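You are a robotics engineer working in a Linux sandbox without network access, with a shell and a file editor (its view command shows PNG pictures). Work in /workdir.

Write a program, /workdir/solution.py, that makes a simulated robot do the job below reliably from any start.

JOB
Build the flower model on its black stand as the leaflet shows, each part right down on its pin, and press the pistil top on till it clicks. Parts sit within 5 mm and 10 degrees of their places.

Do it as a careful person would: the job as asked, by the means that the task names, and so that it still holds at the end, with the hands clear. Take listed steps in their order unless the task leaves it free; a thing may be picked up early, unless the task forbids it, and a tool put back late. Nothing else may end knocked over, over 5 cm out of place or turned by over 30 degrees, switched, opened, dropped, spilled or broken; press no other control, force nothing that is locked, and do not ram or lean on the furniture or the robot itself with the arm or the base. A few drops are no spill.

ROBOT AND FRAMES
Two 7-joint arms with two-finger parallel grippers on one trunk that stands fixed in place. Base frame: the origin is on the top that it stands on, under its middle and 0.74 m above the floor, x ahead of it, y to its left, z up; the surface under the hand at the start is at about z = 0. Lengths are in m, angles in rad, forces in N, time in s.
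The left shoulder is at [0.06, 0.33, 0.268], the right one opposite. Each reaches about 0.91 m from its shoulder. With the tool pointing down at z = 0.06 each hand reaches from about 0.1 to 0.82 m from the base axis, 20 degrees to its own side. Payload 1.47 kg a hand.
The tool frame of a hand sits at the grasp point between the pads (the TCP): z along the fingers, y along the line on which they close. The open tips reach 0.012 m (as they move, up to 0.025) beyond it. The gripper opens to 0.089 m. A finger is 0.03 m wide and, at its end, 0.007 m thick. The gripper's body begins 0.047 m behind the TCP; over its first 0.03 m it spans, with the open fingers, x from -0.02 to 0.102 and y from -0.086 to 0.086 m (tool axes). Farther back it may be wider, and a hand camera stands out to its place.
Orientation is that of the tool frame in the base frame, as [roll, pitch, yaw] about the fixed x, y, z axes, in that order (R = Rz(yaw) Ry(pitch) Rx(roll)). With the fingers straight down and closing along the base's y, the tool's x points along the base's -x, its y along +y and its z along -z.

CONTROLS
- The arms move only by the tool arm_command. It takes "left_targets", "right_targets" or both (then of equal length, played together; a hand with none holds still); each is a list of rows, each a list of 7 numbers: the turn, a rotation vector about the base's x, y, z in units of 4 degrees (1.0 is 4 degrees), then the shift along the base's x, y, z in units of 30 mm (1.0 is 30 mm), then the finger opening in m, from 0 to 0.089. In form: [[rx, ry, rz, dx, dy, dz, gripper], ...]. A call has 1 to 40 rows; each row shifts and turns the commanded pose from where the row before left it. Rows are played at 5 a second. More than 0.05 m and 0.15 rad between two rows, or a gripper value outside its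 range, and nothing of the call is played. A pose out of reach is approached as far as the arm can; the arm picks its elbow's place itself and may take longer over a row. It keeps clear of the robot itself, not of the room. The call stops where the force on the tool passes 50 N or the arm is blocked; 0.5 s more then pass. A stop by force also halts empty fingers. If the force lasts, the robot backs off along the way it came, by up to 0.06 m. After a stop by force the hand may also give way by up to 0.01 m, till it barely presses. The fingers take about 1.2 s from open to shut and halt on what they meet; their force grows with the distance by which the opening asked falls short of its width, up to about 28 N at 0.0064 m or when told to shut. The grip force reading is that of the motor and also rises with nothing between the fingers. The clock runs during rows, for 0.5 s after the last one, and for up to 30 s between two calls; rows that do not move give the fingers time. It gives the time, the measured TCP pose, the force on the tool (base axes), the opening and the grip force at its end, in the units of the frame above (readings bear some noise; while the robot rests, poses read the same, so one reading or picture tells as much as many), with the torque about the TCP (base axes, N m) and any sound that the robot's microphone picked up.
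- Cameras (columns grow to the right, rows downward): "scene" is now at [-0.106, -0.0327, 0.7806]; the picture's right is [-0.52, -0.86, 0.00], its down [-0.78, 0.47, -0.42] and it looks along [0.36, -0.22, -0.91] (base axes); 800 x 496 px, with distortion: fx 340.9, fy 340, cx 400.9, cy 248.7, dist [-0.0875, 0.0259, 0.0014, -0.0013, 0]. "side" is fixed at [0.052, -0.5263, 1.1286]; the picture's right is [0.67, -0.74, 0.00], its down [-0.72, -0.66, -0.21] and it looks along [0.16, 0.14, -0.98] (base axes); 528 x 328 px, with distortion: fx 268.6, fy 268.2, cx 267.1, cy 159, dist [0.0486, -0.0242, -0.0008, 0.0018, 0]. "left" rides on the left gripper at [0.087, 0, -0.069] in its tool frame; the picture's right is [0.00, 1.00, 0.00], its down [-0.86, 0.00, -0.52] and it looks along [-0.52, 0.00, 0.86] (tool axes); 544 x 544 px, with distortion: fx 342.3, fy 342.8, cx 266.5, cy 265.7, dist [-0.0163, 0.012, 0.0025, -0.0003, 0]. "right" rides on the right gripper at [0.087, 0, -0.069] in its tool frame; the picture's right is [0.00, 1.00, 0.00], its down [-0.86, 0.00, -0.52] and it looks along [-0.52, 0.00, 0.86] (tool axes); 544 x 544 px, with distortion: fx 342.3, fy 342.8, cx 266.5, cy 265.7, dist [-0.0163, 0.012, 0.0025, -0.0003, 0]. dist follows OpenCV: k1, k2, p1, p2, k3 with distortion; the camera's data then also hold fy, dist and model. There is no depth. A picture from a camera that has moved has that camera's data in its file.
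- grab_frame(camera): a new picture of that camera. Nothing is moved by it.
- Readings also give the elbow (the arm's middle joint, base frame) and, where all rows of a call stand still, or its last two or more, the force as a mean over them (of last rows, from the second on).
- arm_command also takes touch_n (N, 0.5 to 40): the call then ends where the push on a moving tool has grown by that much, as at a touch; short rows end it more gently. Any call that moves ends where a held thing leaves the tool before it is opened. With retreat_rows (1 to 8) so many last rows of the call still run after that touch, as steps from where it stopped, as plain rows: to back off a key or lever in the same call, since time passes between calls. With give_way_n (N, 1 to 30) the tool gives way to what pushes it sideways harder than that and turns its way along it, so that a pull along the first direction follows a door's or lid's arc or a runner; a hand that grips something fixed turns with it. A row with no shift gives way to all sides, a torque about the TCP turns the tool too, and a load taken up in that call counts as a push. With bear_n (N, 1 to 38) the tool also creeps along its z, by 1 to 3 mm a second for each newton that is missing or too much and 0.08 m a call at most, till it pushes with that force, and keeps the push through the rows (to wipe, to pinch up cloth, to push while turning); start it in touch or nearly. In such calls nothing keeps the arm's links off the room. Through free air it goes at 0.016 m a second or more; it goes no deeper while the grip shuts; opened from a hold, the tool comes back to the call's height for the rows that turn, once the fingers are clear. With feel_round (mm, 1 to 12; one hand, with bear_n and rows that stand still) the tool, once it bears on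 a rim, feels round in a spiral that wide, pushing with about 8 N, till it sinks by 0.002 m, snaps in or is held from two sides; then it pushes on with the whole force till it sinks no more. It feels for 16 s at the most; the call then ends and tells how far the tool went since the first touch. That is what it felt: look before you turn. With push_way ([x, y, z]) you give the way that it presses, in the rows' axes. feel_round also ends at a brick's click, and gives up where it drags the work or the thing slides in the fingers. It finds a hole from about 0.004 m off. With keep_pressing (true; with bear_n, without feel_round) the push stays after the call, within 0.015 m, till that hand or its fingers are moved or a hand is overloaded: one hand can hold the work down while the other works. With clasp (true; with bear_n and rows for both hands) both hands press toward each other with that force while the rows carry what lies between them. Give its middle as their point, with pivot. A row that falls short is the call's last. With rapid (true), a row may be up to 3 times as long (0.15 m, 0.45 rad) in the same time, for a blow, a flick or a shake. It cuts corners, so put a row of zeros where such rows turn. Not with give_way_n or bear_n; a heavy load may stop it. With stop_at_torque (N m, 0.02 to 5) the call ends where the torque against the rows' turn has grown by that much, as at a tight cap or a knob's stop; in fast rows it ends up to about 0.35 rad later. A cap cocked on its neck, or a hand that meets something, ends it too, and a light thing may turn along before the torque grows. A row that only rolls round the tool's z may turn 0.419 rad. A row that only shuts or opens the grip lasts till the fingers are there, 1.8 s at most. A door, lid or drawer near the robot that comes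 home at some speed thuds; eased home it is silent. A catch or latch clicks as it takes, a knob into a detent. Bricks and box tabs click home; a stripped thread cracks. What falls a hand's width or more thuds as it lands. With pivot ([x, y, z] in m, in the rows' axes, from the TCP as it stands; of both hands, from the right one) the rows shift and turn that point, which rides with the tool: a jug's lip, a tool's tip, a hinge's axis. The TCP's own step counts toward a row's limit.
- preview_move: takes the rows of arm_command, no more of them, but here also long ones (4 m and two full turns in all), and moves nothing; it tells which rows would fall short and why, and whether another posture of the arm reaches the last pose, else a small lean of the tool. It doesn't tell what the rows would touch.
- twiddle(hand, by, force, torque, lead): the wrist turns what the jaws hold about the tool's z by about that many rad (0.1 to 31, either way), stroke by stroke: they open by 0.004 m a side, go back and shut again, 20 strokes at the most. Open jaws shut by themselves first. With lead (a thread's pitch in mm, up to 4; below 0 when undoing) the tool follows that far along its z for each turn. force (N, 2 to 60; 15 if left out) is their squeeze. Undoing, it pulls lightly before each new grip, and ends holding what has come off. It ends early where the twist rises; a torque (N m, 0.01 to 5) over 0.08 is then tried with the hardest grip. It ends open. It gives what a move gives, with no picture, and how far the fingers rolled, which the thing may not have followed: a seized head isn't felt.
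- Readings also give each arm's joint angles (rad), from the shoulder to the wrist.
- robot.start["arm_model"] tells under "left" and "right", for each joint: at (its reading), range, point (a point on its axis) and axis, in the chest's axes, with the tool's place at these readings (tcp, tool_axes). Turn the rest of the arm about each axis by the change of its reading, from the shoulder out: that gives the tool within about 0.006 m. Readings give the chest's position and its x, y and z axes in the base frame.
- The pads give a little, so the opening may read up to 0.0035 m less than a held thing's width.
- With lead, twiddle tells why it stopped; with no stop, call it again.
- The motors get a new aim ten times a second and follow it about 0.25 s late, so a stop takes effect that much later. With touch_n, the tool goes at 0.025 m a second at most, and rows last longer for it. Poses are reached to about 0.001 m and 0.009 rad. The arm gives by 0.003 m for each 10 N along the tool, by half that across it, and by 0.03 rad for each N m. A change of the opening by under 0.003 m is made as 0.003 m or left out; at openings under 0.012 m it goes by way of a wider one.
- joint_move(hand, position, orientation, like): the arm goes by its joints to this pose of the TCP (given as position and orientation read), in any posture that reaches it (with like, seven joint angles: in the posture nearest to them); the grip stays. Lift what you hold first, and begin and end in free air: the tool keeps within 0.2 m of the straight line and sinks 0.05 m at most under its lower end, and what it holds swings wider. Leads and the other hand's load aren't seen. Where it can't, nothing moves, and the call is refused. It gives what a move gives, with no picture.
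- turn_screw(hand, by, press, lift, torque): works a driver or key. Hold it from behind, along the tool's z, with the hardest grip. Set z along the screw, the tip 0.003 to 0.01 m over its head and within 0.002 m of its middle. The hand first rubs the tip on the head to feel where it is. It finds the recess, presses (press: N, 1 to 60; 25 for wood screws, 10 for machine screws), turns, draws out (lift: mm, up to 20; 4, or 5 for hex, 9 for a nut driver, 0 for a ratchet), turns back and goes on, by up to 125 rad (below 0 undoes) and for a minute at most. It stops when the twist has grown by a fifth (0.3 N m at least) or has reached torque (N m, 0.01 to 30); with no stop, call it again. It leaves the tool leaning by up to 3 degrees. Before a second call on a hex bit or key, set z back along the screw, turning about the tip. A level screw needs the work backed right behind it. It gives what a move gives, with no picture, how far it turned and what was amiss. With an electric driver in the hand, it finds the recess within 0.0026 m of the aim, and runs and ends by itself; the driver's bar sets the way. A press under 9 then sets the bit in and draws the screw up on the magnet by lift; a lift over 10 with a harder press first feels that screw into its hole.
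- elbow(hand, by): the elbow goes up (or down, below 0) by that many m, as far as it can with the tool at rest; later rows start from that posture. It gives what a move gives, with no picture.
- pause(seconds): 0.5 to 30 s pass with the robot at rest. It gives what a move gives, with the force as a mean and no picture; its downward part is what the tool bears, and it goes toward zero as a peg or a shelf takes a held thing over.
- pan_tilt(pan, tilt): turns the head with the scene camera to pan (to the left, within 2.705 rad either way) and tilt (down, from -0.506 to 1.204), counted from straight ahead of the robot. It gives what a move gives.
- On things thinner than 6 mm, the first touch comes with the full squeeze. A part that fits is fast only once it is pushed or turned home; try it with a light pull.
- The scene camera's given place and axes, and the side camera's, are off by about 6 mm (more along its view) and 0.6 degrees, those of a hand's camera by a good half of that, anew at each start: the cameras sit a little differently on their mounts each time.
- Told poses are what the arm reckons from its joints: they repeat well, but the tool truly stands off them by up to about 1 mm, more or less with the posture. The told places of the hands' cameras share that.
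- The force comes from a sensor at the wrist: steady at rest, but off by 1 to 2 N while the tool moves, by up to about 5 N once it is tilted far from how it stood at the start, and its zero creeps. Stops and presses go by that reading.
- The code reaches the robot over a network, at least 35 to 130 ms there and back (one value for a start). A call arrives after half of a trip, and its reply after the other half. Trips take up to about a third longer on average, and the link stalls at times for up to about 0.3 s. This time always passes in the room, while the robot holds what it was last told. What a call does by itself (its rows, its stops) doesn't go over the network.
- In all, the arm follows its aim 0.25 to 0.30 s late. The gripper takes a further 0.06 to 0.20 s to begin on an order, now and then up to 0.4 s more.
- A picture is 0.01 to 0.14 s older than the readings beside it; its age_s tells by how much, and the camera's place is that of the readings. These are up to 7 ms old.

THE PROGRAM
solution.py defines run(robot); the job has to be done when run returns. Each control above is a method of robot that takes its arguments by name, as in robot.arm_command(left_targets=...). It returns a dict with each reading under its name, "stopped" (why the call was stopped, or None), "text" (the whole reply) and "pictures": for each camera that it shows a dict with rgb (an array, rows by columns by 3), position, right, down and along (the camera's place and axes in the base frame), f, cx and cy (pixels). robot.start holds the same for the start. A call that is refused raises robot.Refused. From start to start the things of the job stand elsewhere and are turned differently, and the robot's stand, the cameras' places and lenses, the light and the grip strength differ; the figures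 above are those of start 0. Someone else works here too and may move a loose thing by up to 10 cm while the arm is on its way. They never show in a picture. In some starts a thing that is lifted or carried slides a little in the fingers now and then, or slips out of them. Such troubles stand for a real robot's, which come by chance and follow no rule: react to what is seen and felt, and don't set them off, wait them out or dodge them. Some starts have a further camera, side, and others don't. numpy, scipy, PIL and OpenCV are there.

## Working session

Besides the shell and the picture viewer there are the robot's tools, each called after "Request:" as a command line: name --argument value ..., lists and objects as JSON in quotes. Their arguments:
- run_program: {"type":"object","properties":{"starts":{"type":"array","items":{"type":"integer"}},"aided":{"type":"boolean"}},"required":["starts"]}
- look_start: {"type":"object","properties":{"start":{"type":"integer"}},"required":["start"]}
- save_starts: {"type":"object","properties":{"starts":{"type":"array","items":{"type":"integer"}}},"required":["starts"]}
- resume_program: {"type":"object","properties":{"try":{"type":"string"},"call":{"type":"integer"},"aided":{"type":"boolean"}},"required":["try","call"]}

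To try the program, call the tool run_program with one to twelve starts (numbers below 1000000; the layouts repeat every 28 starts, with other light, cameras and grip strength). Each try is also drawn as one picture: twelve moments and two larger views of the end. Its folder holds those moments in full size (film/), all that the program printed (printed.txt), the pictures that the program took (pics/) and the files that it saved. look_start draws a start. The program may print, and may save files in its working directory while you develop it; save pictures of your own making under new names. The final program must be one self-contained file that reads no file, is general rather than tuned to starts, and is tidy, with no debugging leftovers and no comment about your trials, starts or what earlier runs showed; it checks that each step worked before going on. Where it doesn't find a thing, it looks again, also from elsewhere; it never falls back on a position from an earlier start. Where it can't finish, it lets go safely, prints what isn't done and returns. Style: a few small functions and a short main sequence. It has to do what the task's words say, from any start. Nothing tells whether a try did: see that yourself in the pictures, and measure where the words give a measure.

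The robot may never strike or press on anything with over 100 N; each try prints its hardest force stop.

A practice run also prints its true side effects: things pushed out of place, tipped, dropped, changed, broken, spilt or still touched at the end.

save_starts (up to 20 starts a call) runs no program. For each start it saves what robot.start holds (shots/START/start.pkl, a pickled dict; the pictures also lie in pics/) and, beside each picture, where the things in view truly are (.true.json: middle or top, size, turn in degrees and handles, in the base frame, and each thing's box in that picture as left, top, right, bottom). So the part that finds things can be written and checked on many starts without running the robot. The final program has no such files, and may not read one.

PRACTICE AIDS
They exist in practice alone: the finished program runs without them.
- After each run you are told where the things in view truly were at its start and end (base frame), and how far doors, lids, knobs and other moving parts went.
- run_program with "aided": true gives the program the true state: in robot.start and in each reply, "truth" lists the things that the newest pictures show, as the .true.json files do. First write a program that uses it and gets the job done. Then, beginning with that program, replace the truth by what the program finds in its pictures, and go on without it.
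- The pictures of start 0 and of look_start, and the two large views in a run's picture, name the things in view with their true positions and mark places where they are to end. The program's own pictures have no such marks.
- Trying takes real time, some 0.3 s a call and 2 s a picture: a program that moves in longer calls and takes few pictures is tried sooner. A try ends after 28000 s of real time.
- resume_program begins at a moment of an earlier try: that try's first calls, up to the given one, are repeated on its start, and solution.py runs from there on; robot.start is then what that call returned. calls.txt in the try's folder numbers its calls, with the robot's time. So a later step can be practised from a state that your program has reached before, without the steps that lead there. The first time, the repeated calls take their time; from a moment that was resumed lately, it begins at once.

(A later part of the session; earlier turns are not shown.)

```bash
cd /workdir && cat src/c_vision.py src/c_wsearch.py
```

```text
# ---------------------------------------------------------------- cameras

WIDE = 0.0888
MOUNT = shift(0.0867, 0, -0.0692) @ turn("y", -31.109 * DEG) @ turn("z", np.pi / 2)


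def ramp(value, low, high):
    return np.clip((value - low) / (high - low), 0, 1)


def chroma(rgb):
    """Green over red and blue over green, as logarithms."""
    return np.diff(np.log(rgb.astype(np.float32) + 10), axis=-1)


def sample(image, pixels):
    """An image read between its pixels."""
    flat = np.resize(pixels.astype(np.float32), (pixels.size // 2048 + 1, 1024, 2))
    values = cv2.remap(image, flat, None, cv2.INTER_LINEAR, borderMode=cv2.BORDER_REPLICATE)
    return values.reshape(-1, *image.shape[2:])[:pixels.size // 2].reshape(pixels.shape[:-1] + image.shape[2:])


def hidden(points, triangles):
    """Which points lie behind one of the triangles; all in the camera's frame."""
    triangles = triangles[(triangles[:, :, 2] > 0.005).all(1)]
    rays, corners = points[:, :2] / points[:, 2:], triangles[:, :, :2] / triangles[:, :, 2:]
    normals = np.cross(triangles[:, 1] - triangles[:, 0], triangles[:, 2] - triangles[:, 0])
    depth = (normals * triangles[:, 0]).sum(1)
    matter = (depth < -1e-16) & ((corners.max(1) > rays.min(0, initial=9))
                                 & (corners.min(1) < rays.max(0, initial=-9))).all(1)
    triangles, normals, depth = triangles[matter], normals[matter], depth[matter]
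    walls = np.cross(triangles, np.roll(triangles, -1, 1)).astype(np.float32)
    i, j = np.nonzero((points.astype(np.float32) @ walls.transpose(1, 2, 0) < 0).all(0))
    behind = (1 - depth[j] / (points[i] * normals[j]).sum(1)) * points[i, 2] > 0.0006
    return np.bincount(i[behind], minlength=len(points)) > 0


class Camera:
    """A hand camera's own traits: its place on the tool and the colour in which it sees the table."""

    def __init__(self):
        self.mount, self.wood = MOUNT, np.array([-0.23, -0.43])

    def calibrate(self, views):
        """Finds both from pictures of the table that show the open fingers."""
        pixels = np.vstack([view.rgb[::4, ::4].reshape(-1, 3) for view in views])
        tint = chroma(pixels[(pixels[:, 0] > 120) & (pixels[:, 0] < 250)])
        self.wood = np.median(tint[(tint[:, 0] < -0.05) & (tint[:, 1] < -0.22)], axis=0)
        self.mount = MOUNT
        light = np.clip(np.percentile([view.rgb[..., 0] for view in views], 70, axis=0), 60, 130)
        light = cv2.GaussianBlur(light.astype(np.float32), (0, 0), 1.5)
        points, _, normals = (each[::2] for each in views[0].finger_outline())
        steps = np.arange(-12, 13) * MM
        offsets = grid(steps, steps, 2 * steps)
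        pixels = views[0].pixels(points - offsets[:, None])
        contrast = sample(light, pixels + 4 * normals) - sample(light, pixels - 4 * normals)
        self.mount = MOUNT @ pose(p=offsets[contrast.mean(1).argmax()])
        for reach in (6, 5, 4, 3, 2, 1.5, 1.5):
            rows = []
            for view in views:
                points, pixels, normals = view.finger_outline()
                gaps, weights = view.edges(pixels, normals, reach)
                weights *= sample(view.rgb, pixels + (3 + reach) * normals)[:, 0] > 110
                slope = view.slope(points, normals)
                rows.append(np.c_[-slope, -np.cross(points, slope), np.ones(len(gaps)), gaps, weights / len(views)])
            prior = np.diag(0.2 / np.array([0.005] * 3 + [0.01] * 3 + [1]) ** 2)
            step = solve(np.vstack(rows), reach, prior, np.r_[untwist(inv(MOUNT) @ self.mount), 0])
            self.mount = self.mount @ twist(step)
        for view in views:
            view.prepare()


class View:
    """One picture of a hand camera."""

    def __init__(self, camera, picture, position, opening):
        self.camera, self.rgb, self.dist = camera, picture["rgb"], picture["dist"]
        self.focal, self.middle = np.array([picture["f"], picture["fy"]]), np.array([picture["cx"], picture["cy"]])
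        axes = Rotation.from_matrix(np.transpose([picture[name] for name in ("right", "down", "along")]))
        self.tool = pose(axes.as_matrix() @ MOUNT[:3, :3].T, position)
        self.fingers, self.body = gripper(opening)
        rgb = self.rgb.astype(np.float32) + 12
        total = rgb.sum(2, keepdims=True)
        self.features = cv2.GaussianBlur(np.dstack([np.sqrt(total / 400), 4 * np.diff(rgb) / total]), (0, 0), 0.6)
        self.prepare()

    def prepare(self):
        """Rates each pixel's colour and marks the pixels that the hand doesn't cover."""
        rgb = cv2.GaussianBlur(self.rgb.astype(np.float32), (0, 0), 0.7)
        a, b = np.moveaxis(chroma(rgb) - self.camera.wood.astype(np.float32), -1, 0)
        lean = a - b * float(self.camera.wood[0] / self.camera.wood[1])
        red, clipped = rgb[..., 0], ramp(rgb[..., 0], 240, 252)
        light = red / np.percentile(red[(np.abs(a) < 0.15) & (np.abs(b) < 0.15) | (red > 245)], 60)
        pink = ramp(-lean, 0.2, 0.5) * ramp(b, 0.1, 0.3)
        self.colours = {"green": ramp(lean, 0.08, 0.25) * ramp(a, 0.05, 0.15) * (1 - clipped), "pink": pink,
                        "yellow": ramp(-b, 0.25, 0.45) * ramp(a - 0.1 * clipped, 0.2, 0.1),
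                        "pale": ramp(a + b, 0.1, 0.21) * ramp(a - b, 0.3, 0.2) * ramp(light, 0.45, 0.65),
                        "dark": ramp(light, 0.65, 0.45) * ramp(b, 0.1, 0.2),
                        "board": ramp(-a - b, 0.05, 0.25) * (1 - pink)}
        self.colours = {name: value.astype(np.float32) for name, value in self.colours.items()}
        self.hand = apply(inv(self.camera.mount), np.vstack([self.fingers.triangles, self.body.triangles]))
        self.free = np.ones(rgb.shape[:2], np.uint8)
        for corners in self.pixels(self.hand):
            cv2.fillConvexPoly(self.free, corners.round().astype(np.int32), 0)
        self.free = cv2.erode(self.free, np.ones((5, 5), np.uint8), borderValue=0).astype(np.float32)

    @property
    def T(self):
        return self.tool @ self.camera.mount

    def pixels(self, points):
        """Where points of the camera's frame lie in the picture."""
        x, y = np.moveaxis(points[..., :2] / np.maximum(points[..., 2:], 0.005), -1, 0)
        k1, k2, p1, p2 = self.dist[:4]
        r = np.minimum(x * x + y * y, 2)
        k = 1 + k1 * r + k2 * r * r + 2 * p1 * y + 2 * p2 * x
        return np.stack([x * k + p2 * r, y * k + p1 * r], -1) * self.focal + self.middle

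    def project(self, points):
        return self.pixels(apply(inv(self.T), points))

    def slope(self, points, normals):
        """How fast pixels move along their normals as the points move."""
        along = normals * self.focal / points[:, 2:]
        return np.c_[along, -(along * points[:, :2]).sum(1) / points[:, 2]]

    def outline(self, shape, T, cover=np.zeros((0, 3, 3)), creases=True):
        """Points on the visible edges of a shape (camera frame), their pixels and outward normals."""
        local = inv(self.T) @ T
        vertices = apply(local, shape.vertices)
        facing = ((shape.normals * (inv(local)[:3, 3] - shape.triangles[:, 0])).sum(1) > 0)[shape.neighbours]
        drawn = (facing[:, 0] != facing[:, 1]) | (creases & shape.creases & facing[:, 0])
        drawn &= (vertices[shape.edges, 2] > 0.02).all(1)
        ends = vertices[shape.edges[drawn]]
        way = np.diff(self.pixels(ends), axis=1)[:, 0]
        length = np.r_[0, np.cumsum(np.minimum(norm(way), 600))]
        at = np.arange(1, length[-1], max(2.5, length[-1] / 600))
        k = np.searchsorted(length, at) - 1
        points = ends[k, 0] + ((at - length[k]) / np.diff(length)[k])[:, None] * (ends[k, 1] - ends[k, 0])
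        pixels, normals = self.pixels(points), unit(way[k, ::-1] * (1, -1))
        outward = shape.normals[shape.neighbours[drawn][k]].sum(1) @ local[:3, :3].T
        normals *= np.where((self.slope(points, normals) * outward).sum(1) < 0, -1, 1)[:, None]
        seen = ((pixels > 4) & (pixels < np.array(self.rgb.shape[1::-1]) - 5)).all(1)
        beside = points + np.c_[0.3 * normals * points[:, 2:] / self.focal, np.zeros(len(k))]
        seen[seen] = ~hidden(beside[seen], np.vstack([vertices[shape.faces], cover]))
        return points[seen], pixels[seen], normals[seen]

    def finger_outline(self):
        points, pixels, normals = self.outline(self.fingers, self.tool, creases=False)
        beside = points + np.c_[2 * normals * points[:, 2:] / self.focal, np.zeros(len(points))]
        outer = ~hidden(10 * beside, apply(inv(self.camera.mount), self.fingers.triangles))
        outer &= apply(self.camera.mount, points)[:, 2] > self.fingers.vertices[:, 2].max() - 0.036
        return points[outer], pixels[outer], normals[outer]

    def edges(self, pixels, normals, reach):
        """How far along each normal the likeliest edge lies, and how clear it is."""
        steps = np.arange(-reach - 1.5, reach + 1.6, 0.5)
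        line = pixels[:, None] + normals[:, None] * steps[:, None]
        sideways = normals[:, None, ::-1] * (1, -1)
        profile = sample(self.features, np.array([line - sideways, line, line + sideways])).mean(0)
        strength, steps = norm(profile[:, 3:] - profile[:, :-3]) / 1.5, steps[1:-2] + 0.25
        peaks = (strength[:, 1:-1] >= strength[:, :-2]) & (strength[:, 1:-1] > strength[:, 2:])
        worth = peaks * np.sqrt(strength[:, 1:-1]) * np.exp(-0.5 * (steps[1:-1] / (0.8 * reach)) ** 2)
        k = worth.argmax(1) + 1
        before, best, after = (strength[np.arange(len(k)), k + d] for d in (-1, 0, 1))
        gaps = steps[k] + 0.25 * np.clip((before - after) / (before - 2 * best + after - 1e-9), -1, 1)
        return gaps, np.minimum(best / 0.06, 1) ** 2 * peaks.any(1)


def solve(rows, reach, prior, offset):
    """A robust least-squares step; rows hold slopes, gap and weight."""
    slopes, gaps, weights = rows[:, :-2], rows[:, -2], rows[:, -1]
    step = np.zeros(slopes.shape[1])
    for _ in range(6):
        w = weights / (1 + ((gaps - slopes @ step) / max(0.4, reach / 4)) ** 2)
        step = np.linalg.solve(slopes.T @ (slopes * w[:, None]) + prior, slopes.T @ (w * gaps) - prior @ offset)
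    return step


def best_views(views, point, count=5):
    """The views that show a point from nearest."""
    local = [apply(inv(view.T), [point]) for view in views]
    ring = grid([-0.02, 0, 0.02], [-0.02, 0, 0.02], [0])
    worth = [sample(view.free, view.pixels(p + ring)).mean() ** 2 / norm(p[0]) for view, p in zip(views, local)]
    return [views[i] for i in np.argsort(worth)[::-1][:count] if worth[i] > 0.4]


class Sight:
    """Some views together with what may hide a thing in them."""

    def __init__(self, views, others=()):
        self.views = views
        triangles = [apply(thing.T, thing.shape.triangles) for thing in others]
        self.covers = [np.vstack([view.hand] + [apply(inv(view.T), each) for each in triangles]) for view in views]

    def rows(self, shape, T, reach, frame=pose()):
        """How each edge point asks a shape to shift and turn in a frame."""
        rows = [np.zeros((0, 8))]
        for view, cover in zip(self.views, self.covers):
            points, pixels, normals = view.outline(shape, T, cover)
            eye = inv(frame) @ view.T
            slope = view.slope(points, normals) @ eye[:3, :3].T
            rows.append(np.c_[slope, np.cross(apply(eye, points), slope),
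                              np.transpose(view.edges(pixels, normals, reach))])
        return np.vstack(rows)

    def fit(self, shape, T, reaches=(5, 3, 2, 1.5), spread=(0.01,) * 3 + (0.3,) * 3, frame=None):
        """Fits a shape's edges to the pictures. `spread` is how far it may well stand off T."""
        frame = pose(p=apply(T, [shape.centre])[0]) if frame is None else frame
        prior, offset = np.diag(1 / np.square(spread)), np.zeros(6)
        for reach in reaches:
            step = solve(self.rows(shape, T, reach, frame), reach, prior, offset)
            T, offset = frame @ twist(step) @ inv(frame) @ T, offset + step
            frame = frame @ pose(p=step[:3])
        return T

    def support(self, shape, T):
        """The share of a shape's visible edges that the pictures bear out."""
        rows = self.rows(shape, T, 2)
        return (rows[:, -1] * np.exp(-(rows[:, -2] / 0.9) ** 2)).sum() / (len(rows) + 10)


# ---------------------------------------------------------------- finding things

COLOURS = {"petal": "pink", "stamen": "yellow", "leaf": "green", "sepal": "green", "pistil": "green",
           "cup": "green", "core": "pale"}
USUAL_TILT = {"petal": 42, "stamen": 5, "leaf": 85, "sepal": 90, "pistil": 112, "cup": 25, "core": 100}
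FLAT = (0.01, 0.01, 0.0005, 0.002, 0.002, 0.2)
LEVEL = (0.01, 0.01, 0.01, 0.001, 0.001, 0.3)
CELL = 0.004
TABLE = grid(np.arange(-0.06, 0.68, CELL), np.arange(-1.05, 0.8, CELL), [0]).reshape(185, -1, 3)


def colour_field(views, points, colours, known=()):
    """How well the pictures agree that points have one of the colours: from -1 (not) to 1."""
    total, count, points = np.zeros(points.shape[:-1]), 0.5, points.astype(np.float32)
    for view in views:
        rating = (2 * np.max([view.colours[name] for name in colours], axis=0) - 1) * view.free
        for thing in known:
            for solid in thing.shape.solids if "board" not in thing.kind else ():
                corners = apply(inv(view.T) @ thing.T, solid[0])
                if corners[:, 2].min() > 0.02:
                    outline = cv2.convexHull(view.pixels(corners).round().astype(np.int32))
                    cv2.fillConvexPoly(rating, outline, 0)
                    cv2.polylines(rating, [outline], True, 0, 2)
        values = sample(np.dstack([rating, view.free]), view.project(points))
        total, count = total + values[..., 0], count + values[..., 1]
    return (total / count).astype(np.float32)


def circle(radius, x=0, y=0):
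    a = np.arange(24) * np.pi / 12
    return np.c_[x + radius * np.cos(a), y + radius * np.sin(a)]


def rectangle(x0, x1, y0, y1):
    return np.array([(x0, y0), (x1, y0), (x1, y1), (x0, y1)])


def stand_out(image, outline, yaw=0.0, width=3):
    """How much an outline (mm), set on each cell of a top view, differs from what is around it."""
    cells = apply(turn("z", yaw), np.c_[outline, 0 * outline[:, 0]])[:, 1::-1] * MM / CELL
    half = int(np.abs(cells).max()) + width + 2
    inside = cv2.fillConvexPoly(np.zeros((2 * half + 1,) * 2, np.uint8), (16 * (cells + half)).astype(np.int32), 1, shift=4)
    brush = cv2.getStructuringElement(cv2.MORPH_ELLIPSE, (2 * width + 1,) * 2)
    inner, outer = inside - cv2.erode(inside, brush), cv2.dilate(inside, brush) - inside
    return cv2.filter2D(image, -1, inner / inner.sum() - outer / outer.sum(), borderType=cv2.BORDER_CONSTANT)


def locate(views, marks, allowed, yaws=(0,), known=()):
    """Where on the table some marks (colours, height, outline) show best."""
    tops = [colour_field(views, TABLE + (0, 0, z * MM), colours, known) for colours, z, _ in marks]
    scores = np.array([sum(stand_out(top, mark[2], yaw * DEG) for top, mark in zip(tops, marks)) for yaw in yaws])
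    k, i, j = np.unravel_index(np.where(allowed, scores, -9).argmax(), scores.shape)
    return pose(p=TABLE[i, j]) @ turn("z", yaws[k] * DEG)


def find_stand(views):
    shape = SHAPES["stand"]
    T = locate(views, [(["green"], 72, circle(71)), (["green", "dark"], 18, circle(100))], True)
    sight = Sight(best_views(views, T[:3, 3] + (0, 0, 0.07), 4))
    T = max((sight.fit(shape, T @ turn("z", yaw * DEG), (5, 3, 2), FLAT) for yaw in range(0, 72, 9)),
            key=lambda T: sight.support(shape, T))
    sight = Sight(best_views(views, T[:3, 3], 8), [Thing("stand", T @ shift(z=-0.002))])
    pins = Shape([placed(seat, FLAT_PIN) for seat in SEATS["leaf"]])
    T = max((T @ turn("z", yaw * DEG) for yaw in range(0, 360, 72)), key=lambda T: sight.support(pins, T))
    return Thing("stand", Sight(sight.views).fit(shape, T, (2, 1.5), FLAT))


def find_furnishings(views, stand):
    """The things around the stand that must be left alone."""
    ahead, left = np.moveaxis(TABLE[..., :2] - stand.T[:2, 3], -1, 0)
    board = [(["board"], 10, rectangle(-119, 119, -126, 126))]
    spices = [(["green"], 85, circle(9, -32, 0)), (["yellow"], 85, circle(9, -32, -58)),
              (["dark"], 15, circle(9, -102, 75)), (["dark"], 105, circle(7, 35, 0))]
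    found = []
    for kind, marks, allowed, yaws in (
            ("left board", board, (left > 0.2) & (left < 0.4), range(-16, 17, 2)),
            ("right board", board, (left < -0.2) & (left > -0.4), range(-16, 17, 2)),
            ("leaflet", [(["pale"], 8, rectangle(0, 200, -210, 210))], (ahead > 0.08) & (abs(left) < 0.2), range(-10, 11)),
            ("spices", spices, abs(left) > 0.3, [0])):
        T = locate(views, marks, allowed, yaws, [stand])
        if kind != "spices":
            T = Sight(best_views(views, T[:3, 3], 6), [stand]).fit(SHAPES[kind], T, (5, 3, 2), FLAT)
        found.append(Thing(kind, T))
    return found


def pale_samples(kind):
    """Which of a part's surface samples are cream and not of its main colour."""
    x, _, z = SHAPES[kind].samples.T
    return {"petal": x < 0.042, "stamen": z < 0.044}.get(kind, x > 1)


def attitudes(kind):
    """Rotations that cover all ways in which a part may lie."""
    if kind in BLADED:
        tilts = [(k * 2.39996, np.arccos(1 - k / 54.5)) for k in range(110)]
    else:
        tilts = [(0, tilt * DEG) for tilt in ((0, 90) if kind == "core" else (0, 70, 80, 90, 98, 110, 180))]
    angles = [(*tilt, yaw * DEG) for tilt in tilts for yaw in range(0, 360, 15 if kind in BLADED or tilt[1] else 360)]
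    return Rotation.from_euler("zyz", angles).as_matrix()


def likelihood(kind, R):
    return np.where(R[..., 2, 2] > np.cos(USUAL_TILT[kind] * DEG), 1, 0.8)


def guesses(kind, views, spot, known, count):
    """The resting poses near a spot that cover most of a part's colours in the pictures."""
    shape, pale, step, random = SHAPES[kind], pale_samples(kind), 0.0025, np.random.default_rng(0)
    anchor = shape.samples[~pale].mean(0)
    reach = norm(shape.vertices - anchor).max() + 0.022
    cells = grid(*np.array([np.arange(-reach, reach, step)] * 2) + spot[:2, None], np.arange(0, 0.1, step))
    size = np.r_[np.full(2, len(np.arange(-reach, reach, step))), 40]
    strides = np.array([size[1] * size[2], size[2], 1])
    field = np.concatenate([colour_field(views, cells, [colour], known) for colour in [COLOURS[kind], "pale"][:1 + pale.any()]])
    looks = unit(np.array([view.T[:3, 3] for view in views]) - spot)

    def rate(R, places, samples, offsets=np.zeros((1, 3))):
        across = np.swapaxes(R, 1, 2)
        points = (shape.samples[:samples] - anchor) @ across + places[:, None] - cells[0]
        shown = np.maximum(shape.sample_normals[:samples] @ across @ looks.T, 0).mean(-1).astype(np.float32)
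        index = np.clip((points / step).round().astype(int), 0, size - 1) @ strides + len(cells) * pale[:samples]
        return np.array([(field.take(index + jump, mode="clip") * shown).mean(1)
                         for jump in (offsets / step).round().astype(int) @ strides]) * likelihood(kind, R)

    def resting(R):
        return -((shape.vertices - anchor) @ R[:, 2].T).min(0)

    R = attitudes(kind)
    places = np.c_[np.tile(spot[:2], (len(R), 1)), resting(R)]
    offsets = grid(np.arange(-3, 4) * 0.005, np.arange(-3, 4) * 0.005, [0, BOARD_TOP])
    scores = rate(R, places, 80, offsets)
    places, scores = places + offsets[scores.argmax(0)], scores.max(0)
    marks = ((shape.samples[:20] * (1 if kind in BLADED else (0, 0, 1))) - anchor) @ np.swapaxes(R, 1, 2) + places[:, None]
    found, least = [], max(0, 0.5 * scores.max())
    while len(found) < count and scores.max() > least:
        i = scores.argmax()
        scores[norm(marks - marks[i]).mean(1) < 0.2 * shape.radius] = -1
        best, place = R[i], places[i]
        for scale in (1, 0.7, 0.4):
            steps = random.normal(0, scale, (100, 6)) * (np.arange(100) > 0)[:, None]
            turns, moved = Rotation.from_rotvec(0.1 * steps[:, 3:]).as_matrix() @ best, place + 0.002 * steps[:, :3]
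            moved[:, 2] = np.clip(moved[:, 2], resting(turns), resting(turns) + BOARD_TOP)
            k = rate(turns, moved, 250)[0].argmax()
            best, place = turns[k], moved[k]
        found.append(pose(best, place) @ pose(p=-anchor))
    return found


def rating(thing, sight):
    """How well a part's edges and colours agree with the pictures, from 0 to 1."""
    inside, outside = [0.0], [0.0]
    for view, cover in zip(sight.views, sight.covers):
        _, pixels, normals = view.outline(thing.shape, thing.T, cover, creases=False)
        colour = view.colours[COLOURS[thing.kind]] + pale_samples(thing.kind).any() * view.colours["pale"]
        inside += list(sample(colour, pixels - 1.5 * normals))
        outside += list(sample(colour, pixels + 4 * normals))
    contrast = np.mean(inside) - np.mean(outside)
    return sight.support(thing.shape, thing.T) * (0.5 * ramp(contrast, 0, 0.15) + 0.5 * ramp(contrast, 0, 0.7))


def levelled(T):
    """The pose without its tilt, or with its axis level if it lies."""
    axis = T[:3, 2]
    aim = np.array([0, 0, np.sign(axis[2])]) if abs(axis[2]) > 0.7 else unit(axis * (1, 1, 0))
    return pose(Rotation.align_vectors(aim, axis)[0].as_matrix() @ T[:3, :3], T[:3, 3])


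def refine(kind, sight, T):
    """A part fitted from a first guess, with its rating as `worth`."""
    shape = SHAPES[kind]
    fits = [(Thing(kind, sight.fit(shape, T)), 1)]
    if kind in ("cup", "core"):
        middle = pose(p=shape.centre)
        fits.append((Thing(kind, sight.fit(shape, levelled(T @ middle) @ inv(middle), spread=LEVEL)), 1.15))
    for thing, bonus in fits:
        lowest = thing.points[:, 2].min()
        thing.worth = (bonus * rating(thing, sight) * likelihood(kind, thing.T)
                       * ramp(lowest, -0.008, -0.002) * ramp(lowest, 0.03, 0.013))
    return max((thing for thing, _ in fits), key=lambda thing: thing.worth)


def find_part(kind, views, spot, known, hints=()):
    """The best fit of a part that lies near a spot."""
    near = [thing for thing in known if norm(thing.centre - spot) < thing.shape.radius + 0.12]
    sight = Sight(best_views(views, spot), near)
    starts = list(hints) + (guesses(kind, sight.views, spot, near, 7) if sight.views else [])
    return max((refine(kind, sight, T) for T in starts), key=lambda thing: thing.worth, default=Thing(kind, pose(p=spot)))


def find_parts(views, known, wanted):
    """Finds as many as it can of the wanted parts (a list of kinds), the likeliest spots first."""
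    found, spots = [], TABLE.reshape(-1, 3) + (0, 0, 0.02)
    for colour, heights, radius in (("pink", range(20, 62, 7), 27), ("yellow", (8, 18, 60, 66), 7),
                                    ("green", range(8, 45, 5), 14), ("pale", (14, 22, 32), 10)):
        kinds, offers = [kind for kind in wanted if COLOURS[kind] == colour], []
        if not kinds:
            continue
        tops = [colour_field(views, TABLE + (0, 0, z * MM), [colour], known + found) for z in heights]
        if radius > 10:
            lure = 1.5 * cv2.GaussianBlur(ramp(np.max(tops, axis=0), 0, 0.6), (0, 0), radius / 10).ravel()
        else:
            lure = np.max([np.minimum(stand_out(top, circle(radius), width=1 + radius // 5), 1.5 * top + 0.7)
                           for top in tops], axis=0).ravel()
        for _ in range(len(kinds) + 10):
            sure = [thing for thing in offers if thing.worth > 0.35]
            if lure.max() < 0.3 or all([thing.kind for thing in sure].count(k) >= kinds.count(k) for k in kinds):
                break
            spot = spots[lure.argmax()]
            lure[norm(spots - spot) < 0.018] = 0
            thing = max((find_part(kind, views, spot, known + found + sure) for kind in sorted(set(kinds))),
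                        key=lambda thing: thing.worth)
            if thing.worth > 0.2:
                offers.append(thing)
            if thing.worth > 0.35:
                lure[cKDTree(thing.points[:, :2]).query(spots[:, :2], distance_upper_bound=0.01)[0] < 1] = 0
        for thing in sorted(offers, key=lambda thing: -thing.worth):
            if thing.kind in kinds and not any(overlap(thing, other) for other in found):
                found.append(thing)
                kinds.remove(thing.kind)
    return found


def overlap(one, other):
    return (cKDTree(other.points).query(one.points, distance_upper_bound=0.004)[0] < 1).mean() > 0.25
```

```bash
cd /workdir && cat src/d_arm.py src/e_cell.py
```

```text
# ---------------------------------------------------------------- arms

HAND_BALLS = MM * np.array([
    (0, 0, -240, 50), (0, 0, -185, 45), (0, -18, -135, 44), (0, 18, -135, 44), (4, -28, -80, 38),
    (4, 28, -80, 38), (95, 0, -81, 24), (62, 0, -110, 18), (-40, 0, -105, 26), (0, -62, -58, 28),
    (0, 62, -58, 28), (0, -36, -12, 28), (0, 36, -12, 28), (0, 0, 5, 28)])
WRIST_BALL, HAND_BALL = 11, 15
TRUNK_BALLS = np.array([(0, 0, z, 0.05) for z in np.arange(0.0, 0.7, 0.05)] + [(-0.06, 0, 0.76, 0.13)])
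WALL = 0.64


def spin(axis, angles):
    K = np.cross(np.eye(3), axis)
    a = angles[..., None, None]
    return np.eye(3) + np.sin(a) * K + (1 - np.cos(a)) * (K @ K)


def turned(R, v):
    return (R @ v[..., None])[..., 0]


def angle_about(axis, u, v):
    return np.arctan2(np.cross(u, v) @ axis, (u * v).sum(-1) - (u @ axis) * (v @ axis))


def two_angles(first, second, u, v, branch):
    """Turns about two square axes that take u to v; NaN where there are none."""
    a, b = v @ first, u @ second
    with np.errstate(invalid="ignore"):
        c = branch * np.sqrt((u * u).sum(-1) - a * a - b * b)
    mid = a[..., None] * first + b[..., None] * second + c[..., None] * np.cross(first, second)
    return angle_about(first, mid, v), angle_about(second, u, mid)


class Chain:
    """Kinematics of one arm, with balls that cover its links."""

    def __init__(self, start, hand):
        model, chest = start["arm_model"][hand], np.array(start["chest position"])
        self.at, self.limits = np.array(model["at"]), np.array(model["range"])
        self.points, self.axes = model["point"] + chest, unit(np.array(model["axis"]))
        axes = Rotation.from_matrix(np.transpose(model["tool_axes"])).as_matrix()
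        self.tool = pose(axes, model["tcp"] + chest)
        self.shoulder, _, top, elbow, wrist = self.points[:5]
        w, up = self.axes, unit(top - self.shoulder)
        back = w[4] * np.sign(w[4] @ (elbow - wrist))
        balls = [(0, self.shoulder + side * 0.05 * w[1], 0.058) for side in (-1, 1)]
        balls += [(1, self.shoulder + 0.1 * up + side * 0.04 * w[1], 0.052) for side in (-1, 1)]
        balls += [(1, self.shoulder + 0.18 * up, 0.058), (2, self.shoulder + 0.25 * up, 0.055)]
        balls += [(2, elbow + side * 0.045 * w[3], 0.056) for side in (-1, 1)]
        balls += [(3, (wrist + 0.2 * back + elbow) / 2, 0.07), (3, wrist + 0.18 * back, 0.055)]
        balls += [(4, wrist + 0.09 * back, 0.06)]
        balls += [(4, wrist + side * 0.035 * w[5], 0.05) for side in (-1, 1)]
        balls += [(6, apply(self.tool, [ball[:3]])[0], ball[3]) for ball in HAND_BALLS]
        self.links, self.centres, self.radii = (np.array(column) for column in zip(*balls))

    def frames(self, q):
        """How far each link has moved from the model's posture, for a stack of postures."""
        frames = np.zeros(q.shape + (4, 4))
        for i in range(7):
            R = spin(self.axes[i], q[..., i] - self.at[i])
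            step = frames[..., i, :, :]
            step[..., :3, :3], step[..., :3, 3], step[..., 3, 3] = R, self.points[i] - R @ self.points[i], 1
            if i:
                frames[..., i, :, :] = frames[..., i - 1, :, :] @ step
        return frames

    def forward(self, q):
        """Tool poses and ball centres for a stack of postures."""
        frames = self.frames(q)
        links = frames[..., self.links, :3, :]
        return frames[..., 6, :, :] @ self.tool, turned(links[..., :3], self.centres) + links[..., 3]

    def inverse(self, T, samples=48):
        """Postures for a stack of tool poses, by last joint and branch; NaN where none is."""
        w, (shoulder, _, _, elbow, wrist, _, flange) = self.axes, self.points
        d7 = np.linspace(*self.limits[6] * 0.94, samples)[:, None, None] - self.at[6]
        G = (T @ inv(self.tool))[:, None, None, None]
        R = G[..., :3, :3] @ spin(w[6], -d7)
        centre = G[..., :3, :3] @ flange + G[..., :3, 3] + R @ (wrist - flange)
        reach, fore, upper = shoulder - centre, wrist - elbow, shoulder - elbow
        bend = angle_about(w[3], fore, upper)
        with np.errstate(invalid="ignore"):
            inner = np.arccos((fore @ fore + upper @ upper - norm(reach) ** 2)
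                              / (2 * norm(fore) * norm(upper)))
        d4 = bend - np.sign(bend) * inner
        d5, d6 = two_angles(w[4], w[5], turned(np.swapaxes(R, -1, -2), reach),
                            spin(w[3], -d4) @ upper - fore, np.array([[1], [-1]]))
        R = R @ spin(w[5], -d6) @ spin(w[4], -d5) @ spin(w[3], -d4)
        d1, d2 = two_angles(w[0], w[1], w[2], R @ w[2], np.array([1, -1]))
        d3 = angle_about(w[2], w[1], spin(w[1], -d2) @ spin(w[0], -d1) @ R @ w[1])
        q = np.stack(np.broadcast_arrays(d1, d2, d3, d4, d5, d6, d7), -1) + self.at
        middle = self.limits.mean(1)
        q = (q - middle + np.pi) % (2 * np.pi) - np.pi + middle
        return q.reshape(len(T), -1, 7)

    def slack(self, q):
        """How far a posture is from its nearest joint limit or from a stretched elbow."""
        ends = np.minimum(q - self.limits[:, 0], self.limits[:, 1] - q).min(-1)
        return np.minimum(ends, q[..., 3] - 0.55)


class Arm:
    """One arm: its readings, its commanded pose and its safe ways through the room."""

    def __init__(self, robot, hand, readings):
        self.robot, self.hand, self.readings = robot, hand, readings
        self.chain = Chain(robot.start, hand)
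        self.column = np.array([(*self.chain.shoulder[:2], z, 0.054) for z in (0.02, 0.08, 0.14, 0.2)])
        self.aim, self.asked, self.camera = self.tool, WIDE, Camera()
        self.other, self.rest, self.bulk = None, None, self.balls()

    def read(self, name):
        return np.array(self.readings[f"{self.hand}_{name}"])

    @property
    def posture(self):
        return self.read("joint angles")

    @property
    def tool(self):
        return pose(Rotation.from_euler("xyz", self.read("orientation")).as_matrix(), self.read("position"))

    def call(self, control, **arguments):
        try:
            reply = getattr(self.robot, control)(**arguments)
        except self.robot.Refused as refusal:
            raise Trouble(f"the {self.hand} arm refused a move: {refusal}") from None
        self.readings.update(reply)
        return reply

    def move(self, T, opening=None, stride=0.03, **options):
        """Goes straight to a tool pose. Tells whether it got there without a stop."""
        self.asked = self.asked if opening is None else float(np.clip(opening, 0, WIDE))
        way = T[:3, 3] - self.aim[:3, 3]
        swing = Rotation.from_matrix(T[:3, :3] @ self.aim[:3, :3].T).as_rotvec()
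        count = int(np.clip(np.ceil(max(norm(way) / stride, norm(swing) / 0.12)), 1, 40))
        row = [*(swing / count / (4 * DEG)).tolist(), *(way / count / 0.03).tolist(), self.asked]
        stopped = self.call("arm_command", **{f"{self.hand}_targets": [row] * count}, **options)["stopped"]
        if stopped:
            share = np.clip((self.tool - self.aim)[:3, 3] @ way / (way @ way + 1e-12), 0, 1)
            T = pose(Rotation.from_rotvec(share * swing).as_matrix() @ self.aim[:3, :3],
                     self.aim[:3, 3] + share * way)
        astray = norm((self.tool - T)[:3, 3]) > 0.006
        self.aim = self.tool if astray else T
        return not (stopped or astray)

    def grip(self, opening):
        self.move(self.aim, opening)
        return float(self.read("opening"))

    def picture(self):
        picture = self.robot.grab_frame(camera=self.hand)["pictures"][self.hand]
        return View(self.camera, picture, self.read("position"), float(self.read("opening")))

    def balls(self):
        """Centres and radii of the whole arm as it stands."""
        return np.vstack([np.c_[self.chain.forward(self.posture)[1], self.chain.radii], self.column])

    def clearance(self, q, room, load=None, with_hand=True):
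        """The least gap of each posture to the room, the other arm and the robot itself."""
        tool, centres = self.chain.forward(q)
        radii = self.chain.radii
        if with_hand and load is not None:
            centres = np.concatenate([centres, apply(tool, load)], -2)
            radii = np.r_[radii, np.full(len(load), 0.012)]

        def gaps(mine, balls):
            apart = norm(centres[:, mine, None] - balls[..., None, :, :3])
            return (apart - radii[mine, None] - balls[..., None, :, 3]).min((1, 2))

        outer = slice(4, None if with_hand else HAND_BALL)
        free = np.minimum(room.query(centres[:, outer], distance_upper_bound=0.15)[0],
                          np.minimum(centres[:, outer, 2], WALL - centres[:, outer, 0])) - radii[outer]
        upper = np.concatenate([centres[:, :6], np.broadcast_to(radii[:6, None], (len(q), 6, 1))], -1)
        return np.min([free.min(1), gaps(outer, np.vstack([TRUNK_BALLS, self.other.bulk])),
                       gaps(slice(WRIST_BALL, outer.stop), self.column) + 0.015,
                       gaps(slice(WRIST_BALL, None), upper) + 0.025], axis=0)

    def postures(self, path, room, load=None):
        """The best posture for the first of some tool poses that also serves the rest, and its cost."""
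        q = self.chain.inverse(np.array(path))
        slack = self.chain.slack(q).min(0)
        fit = (slack > 0.08) & (np.abs(np.diff(q, axis=0)).max((0, 2), initial=0) < 1.5)
        q, slack = q[:, fit], slack[fit]
        elbow = self.chain.forward(q[0])[1][:, 6:8, 2].mean(1) - self.chain.shoulder[2]
        travel = np.abs(q[0] - self.posture) @ [1, 1, 0.6, 1, 0.8, 0.6, 0.3]
        costs = (0.12 * travel + 3 * np.maximum(0.35 - slack, 0) + 5 * np.maximum(0.24 - elbow, 0)
                 + 0.15 * np.abs(q[0, :, 2]))
        best = None, np.inf
        for some in np.split(costs.argsort(), [8, 32]):
            if len(some) and costs[some[0]] < best[1] - 0.2:
                gap = np.min([self.clearance(each[some], room, load, not i) for i, each in enumerate(q)], axis=0)
                totals = np.where(gap > 0.008, costs[some] + 30 * np.maximum(0.035 - gap, 0), np.inf)
                if totals.min() < best[1]:
                    best = q[0, some[totals.argmin()]], totals.min()
        return best

    def route(self, goal, room, load):
        """Postures between which straight joint moves lead clear from here to the goal."""
        ends = np.array([self.posture, goal])
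        margin = min(0.03, self.clearance(ends, room, load).min() - 0.003)

        def free(a, b):
            steps = np.linspace(a, b, 2 + int(np.abs(b - a).max() / 0.06))
            return self.clearance(steps, room, load).min() > margin

        random, trees = np.random.default_rng(0), [[[ends[0]]], [[ends[1]]]]
        way = list(ends) if free(*ends) else None
        for _ in range(600):
            if way:
                break
            via = ends[0] + random.random() * (ends[1] - ends[0]) + random.normal(0, 0.5, 7) * random.random()
            if self.chain.slack(via) < 0.1 or self.clearance(via[None], room, load)[0] < 0.03:
                continue
            nearest = [min(tree, key=lambda branch: norm(branch[-1] - via)) for tree in trees]
            linked = [free(branch[-1], via) for branch in nearest]
            if all(linked):
                way = nearest[0] + [via] + nearest[1][::-1]
            for tree, branch, link in zip(trees, nearest, linked):
                tree += [branch + [via]] * int(link)
        if not way:
            raise Trouble(f"no free way for the {self.hand} arm")
        short = [0]
        while short[-1] < len(way) - 1:
            short.append(next((i for i in range(len(way) - 1, short[-1] + 1, -1)
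                               if free(way[short[-1]], way[i])), short[-1] + 1))
        return [way[i] for i in short]

    def swing(self, start, goal):
        """A straight joint move, in pieces short enough to keep the tool near a line."""
        places = self.chain.forward(np.linspace(start, goal, 15))[0][:, :3, 3]
        off_line = norm(places - np.linspace(places[0], places[-1], 15)).max()
        if off_line > 0.12 or places[:, 2].min() < min(places[0, 2], places[-1, 2]) - 0.025:
            self.swing(start, (start + goal) / 2)
            self.swing((start + goal) / 2, goal)
            return
        T = self.chain.forward(goal)[0]
        self.call("joint_move", hand=self.hand, position=T[:3, 3].tolist(), like=goal.tolist(),
                  orientation=Rotation.from_matrix(T[:3, :3]).as_euler("xyz").tolist())
        self.aim = T if norm((self.tool - T)[:3, 3]) < 0.006 else self.tool
        if self.aim is not T:
            raise Trouble(f"the {self.hand} arm was stopped on its way")

    def travel(self, goal, room, load=None):
        way = self.route(goal, room, load)
        for start, end in zip(way, way[1:]):
            self.swing(start, end)


# ---------------------------------------------------------------- the work place

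def aimed(eye, target, heading):
    """The tool pose whose camera looks from eye to target, with the fingers on the side of `heading`."""
    along, side = unit(np.subtract(target, eye)), np.array([np.cos(heading), np.sin(heading), 0])
    down = unit(side - (side @ along) * along)
    return pose(np.c_[np.cross(down, along), down, along], eye) @ inv(MOUNT)


class Cell:
    """The arms and all that is known of the things on the table."""

    def __init__(self, robot):
        readings = dict(robot.start)
        self.arms = left, right = [Arm(robot, hand, readings) for hand in ("left", "right")]
        left.other, right.other = right, left
        self.things, self.stand = [], None
        self.fixtures = [Thing("trunk", pose())] + [Thing("column", shift(*arm.chain.shoulder[:2])) for arm in self.arms]

    def others(self, *left_out):
        return [thing for thing in self.things + self.fixtures if thing not in left_out]

    def room(self, *left_out):
        """The points that the arms keep off; a cautious guess as long as nothing is known."""
        if not self.things:
            return cKDTree(np.vstack([grid(np.arange(x, 0.7, 0.03), np.arange(y, 1, 0.03), [z])
                                      for x, y, z in ((0.2, -1, 0.12), (0.46, -0.7, 0.2), (0.5, -0.7, 0.29))]))
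        points = np.vstack([thing.points for thing in self.others(*left_out, *self.fixtures[1:])])
        return cKDTree(points[np.unique((points // 0.008) @ (1, 1e3, 1e6), return_index=True)[1]])

    def go(self, arm, poses, room=None):
        """Brings the tool to the best reachable of some poses."""
        room = room or self.room()
        goal, _ = min((arm.postures([T], room) for T in poses), key=lambda found: found[1])
        if goal is None:
            raise Trouble(f"the {arm.hand} arm doesn't reach there")
        arm.travel(goal, room)

    def park(self, arm):
        place = np.array([0.12, 0.7 * np.sign(arm.chain.shoulder[1]), 0.38])
        if norm(arm.tool[:3, 3] - place) > 0.02:
            self.go(arm, [pose(p=place) @ pointing_down(heading) for heading in np.arange(8) * np.pi / 4])

    def survey(self):
        """Pictures of the whole table from above."""
        views = []
        for arm, ys in zip(self.arms[::-1], ((-0.81, -0.62, -0.43, -0.24), (-0.05, 0.14, 0.33, 0.52))):
            self.park(arm.other)
            for i, y in enumerate(ys):
                near = 0.25 if abs(y - arm.chain.shoulder[1]) < 0.11 else 0.16
                for x in (near, 0.41)[::1 if i % 2 else -1]:
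                    self.go(arm, [aimed((x, y, 0.41), (x, y, 0), heading) for heading in np.arange(12) * np.pi / 6])
                    views.append(arm.picture())
        return views

    def look(self, arm, target, count, distance=0.21, subject=()):
        """Pictures of a spot from several sides."""
        room, views = self.room(), []
        ways = np.array([apply(turn("z", around * DEG) @ turn("y", off * DEG), [(0, 0, 1)])[0]
                         for off in (12, 38) for around in range(0, 360, 90 if off < 20 else 45)])
        screens = cKDTree(np.vstack([thing.points for thing in self.others(*subject)]))
        rays = target + ways[:, None] * np.arange(0.03, distance, 0.006)[:, None]
        penalty = 0.8 * (screens.query(rays, distance_upper_bound=0.008)[0] < 1).any(1)
        for extra in (0, 0.06, 0.12):
            choices = [(k, aimed(target + (distance + extra) * way, target, heading))
                       for k, way in enumerate(ways) for heading in np.arange(6) * np.pi / 3]
            while len(views) < count:
                choices.sort(key=lambda choice: penalty[choice[0]] + 0.3 * norm(untwist(inv(arm.tool) @ choice[1])[3:]))
                found = ((k, *arm.postures([T], room)) for k, T in choices if penalty[k] < 5)
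                found = list(islice((each for each in found if each[1] is not None), 12))
                if not found:
                    break
                k, goal, _ = min(found, key=lambda each: each[2] + penalty[each[0]])
                arm.travel(goal, room)
                views.append(arm.picture())
                penalty += 9 * ramp(ways @ ways[k], np.cos(50 * DEG), np.cos(20 * DEG)) ** 2
        return views
```

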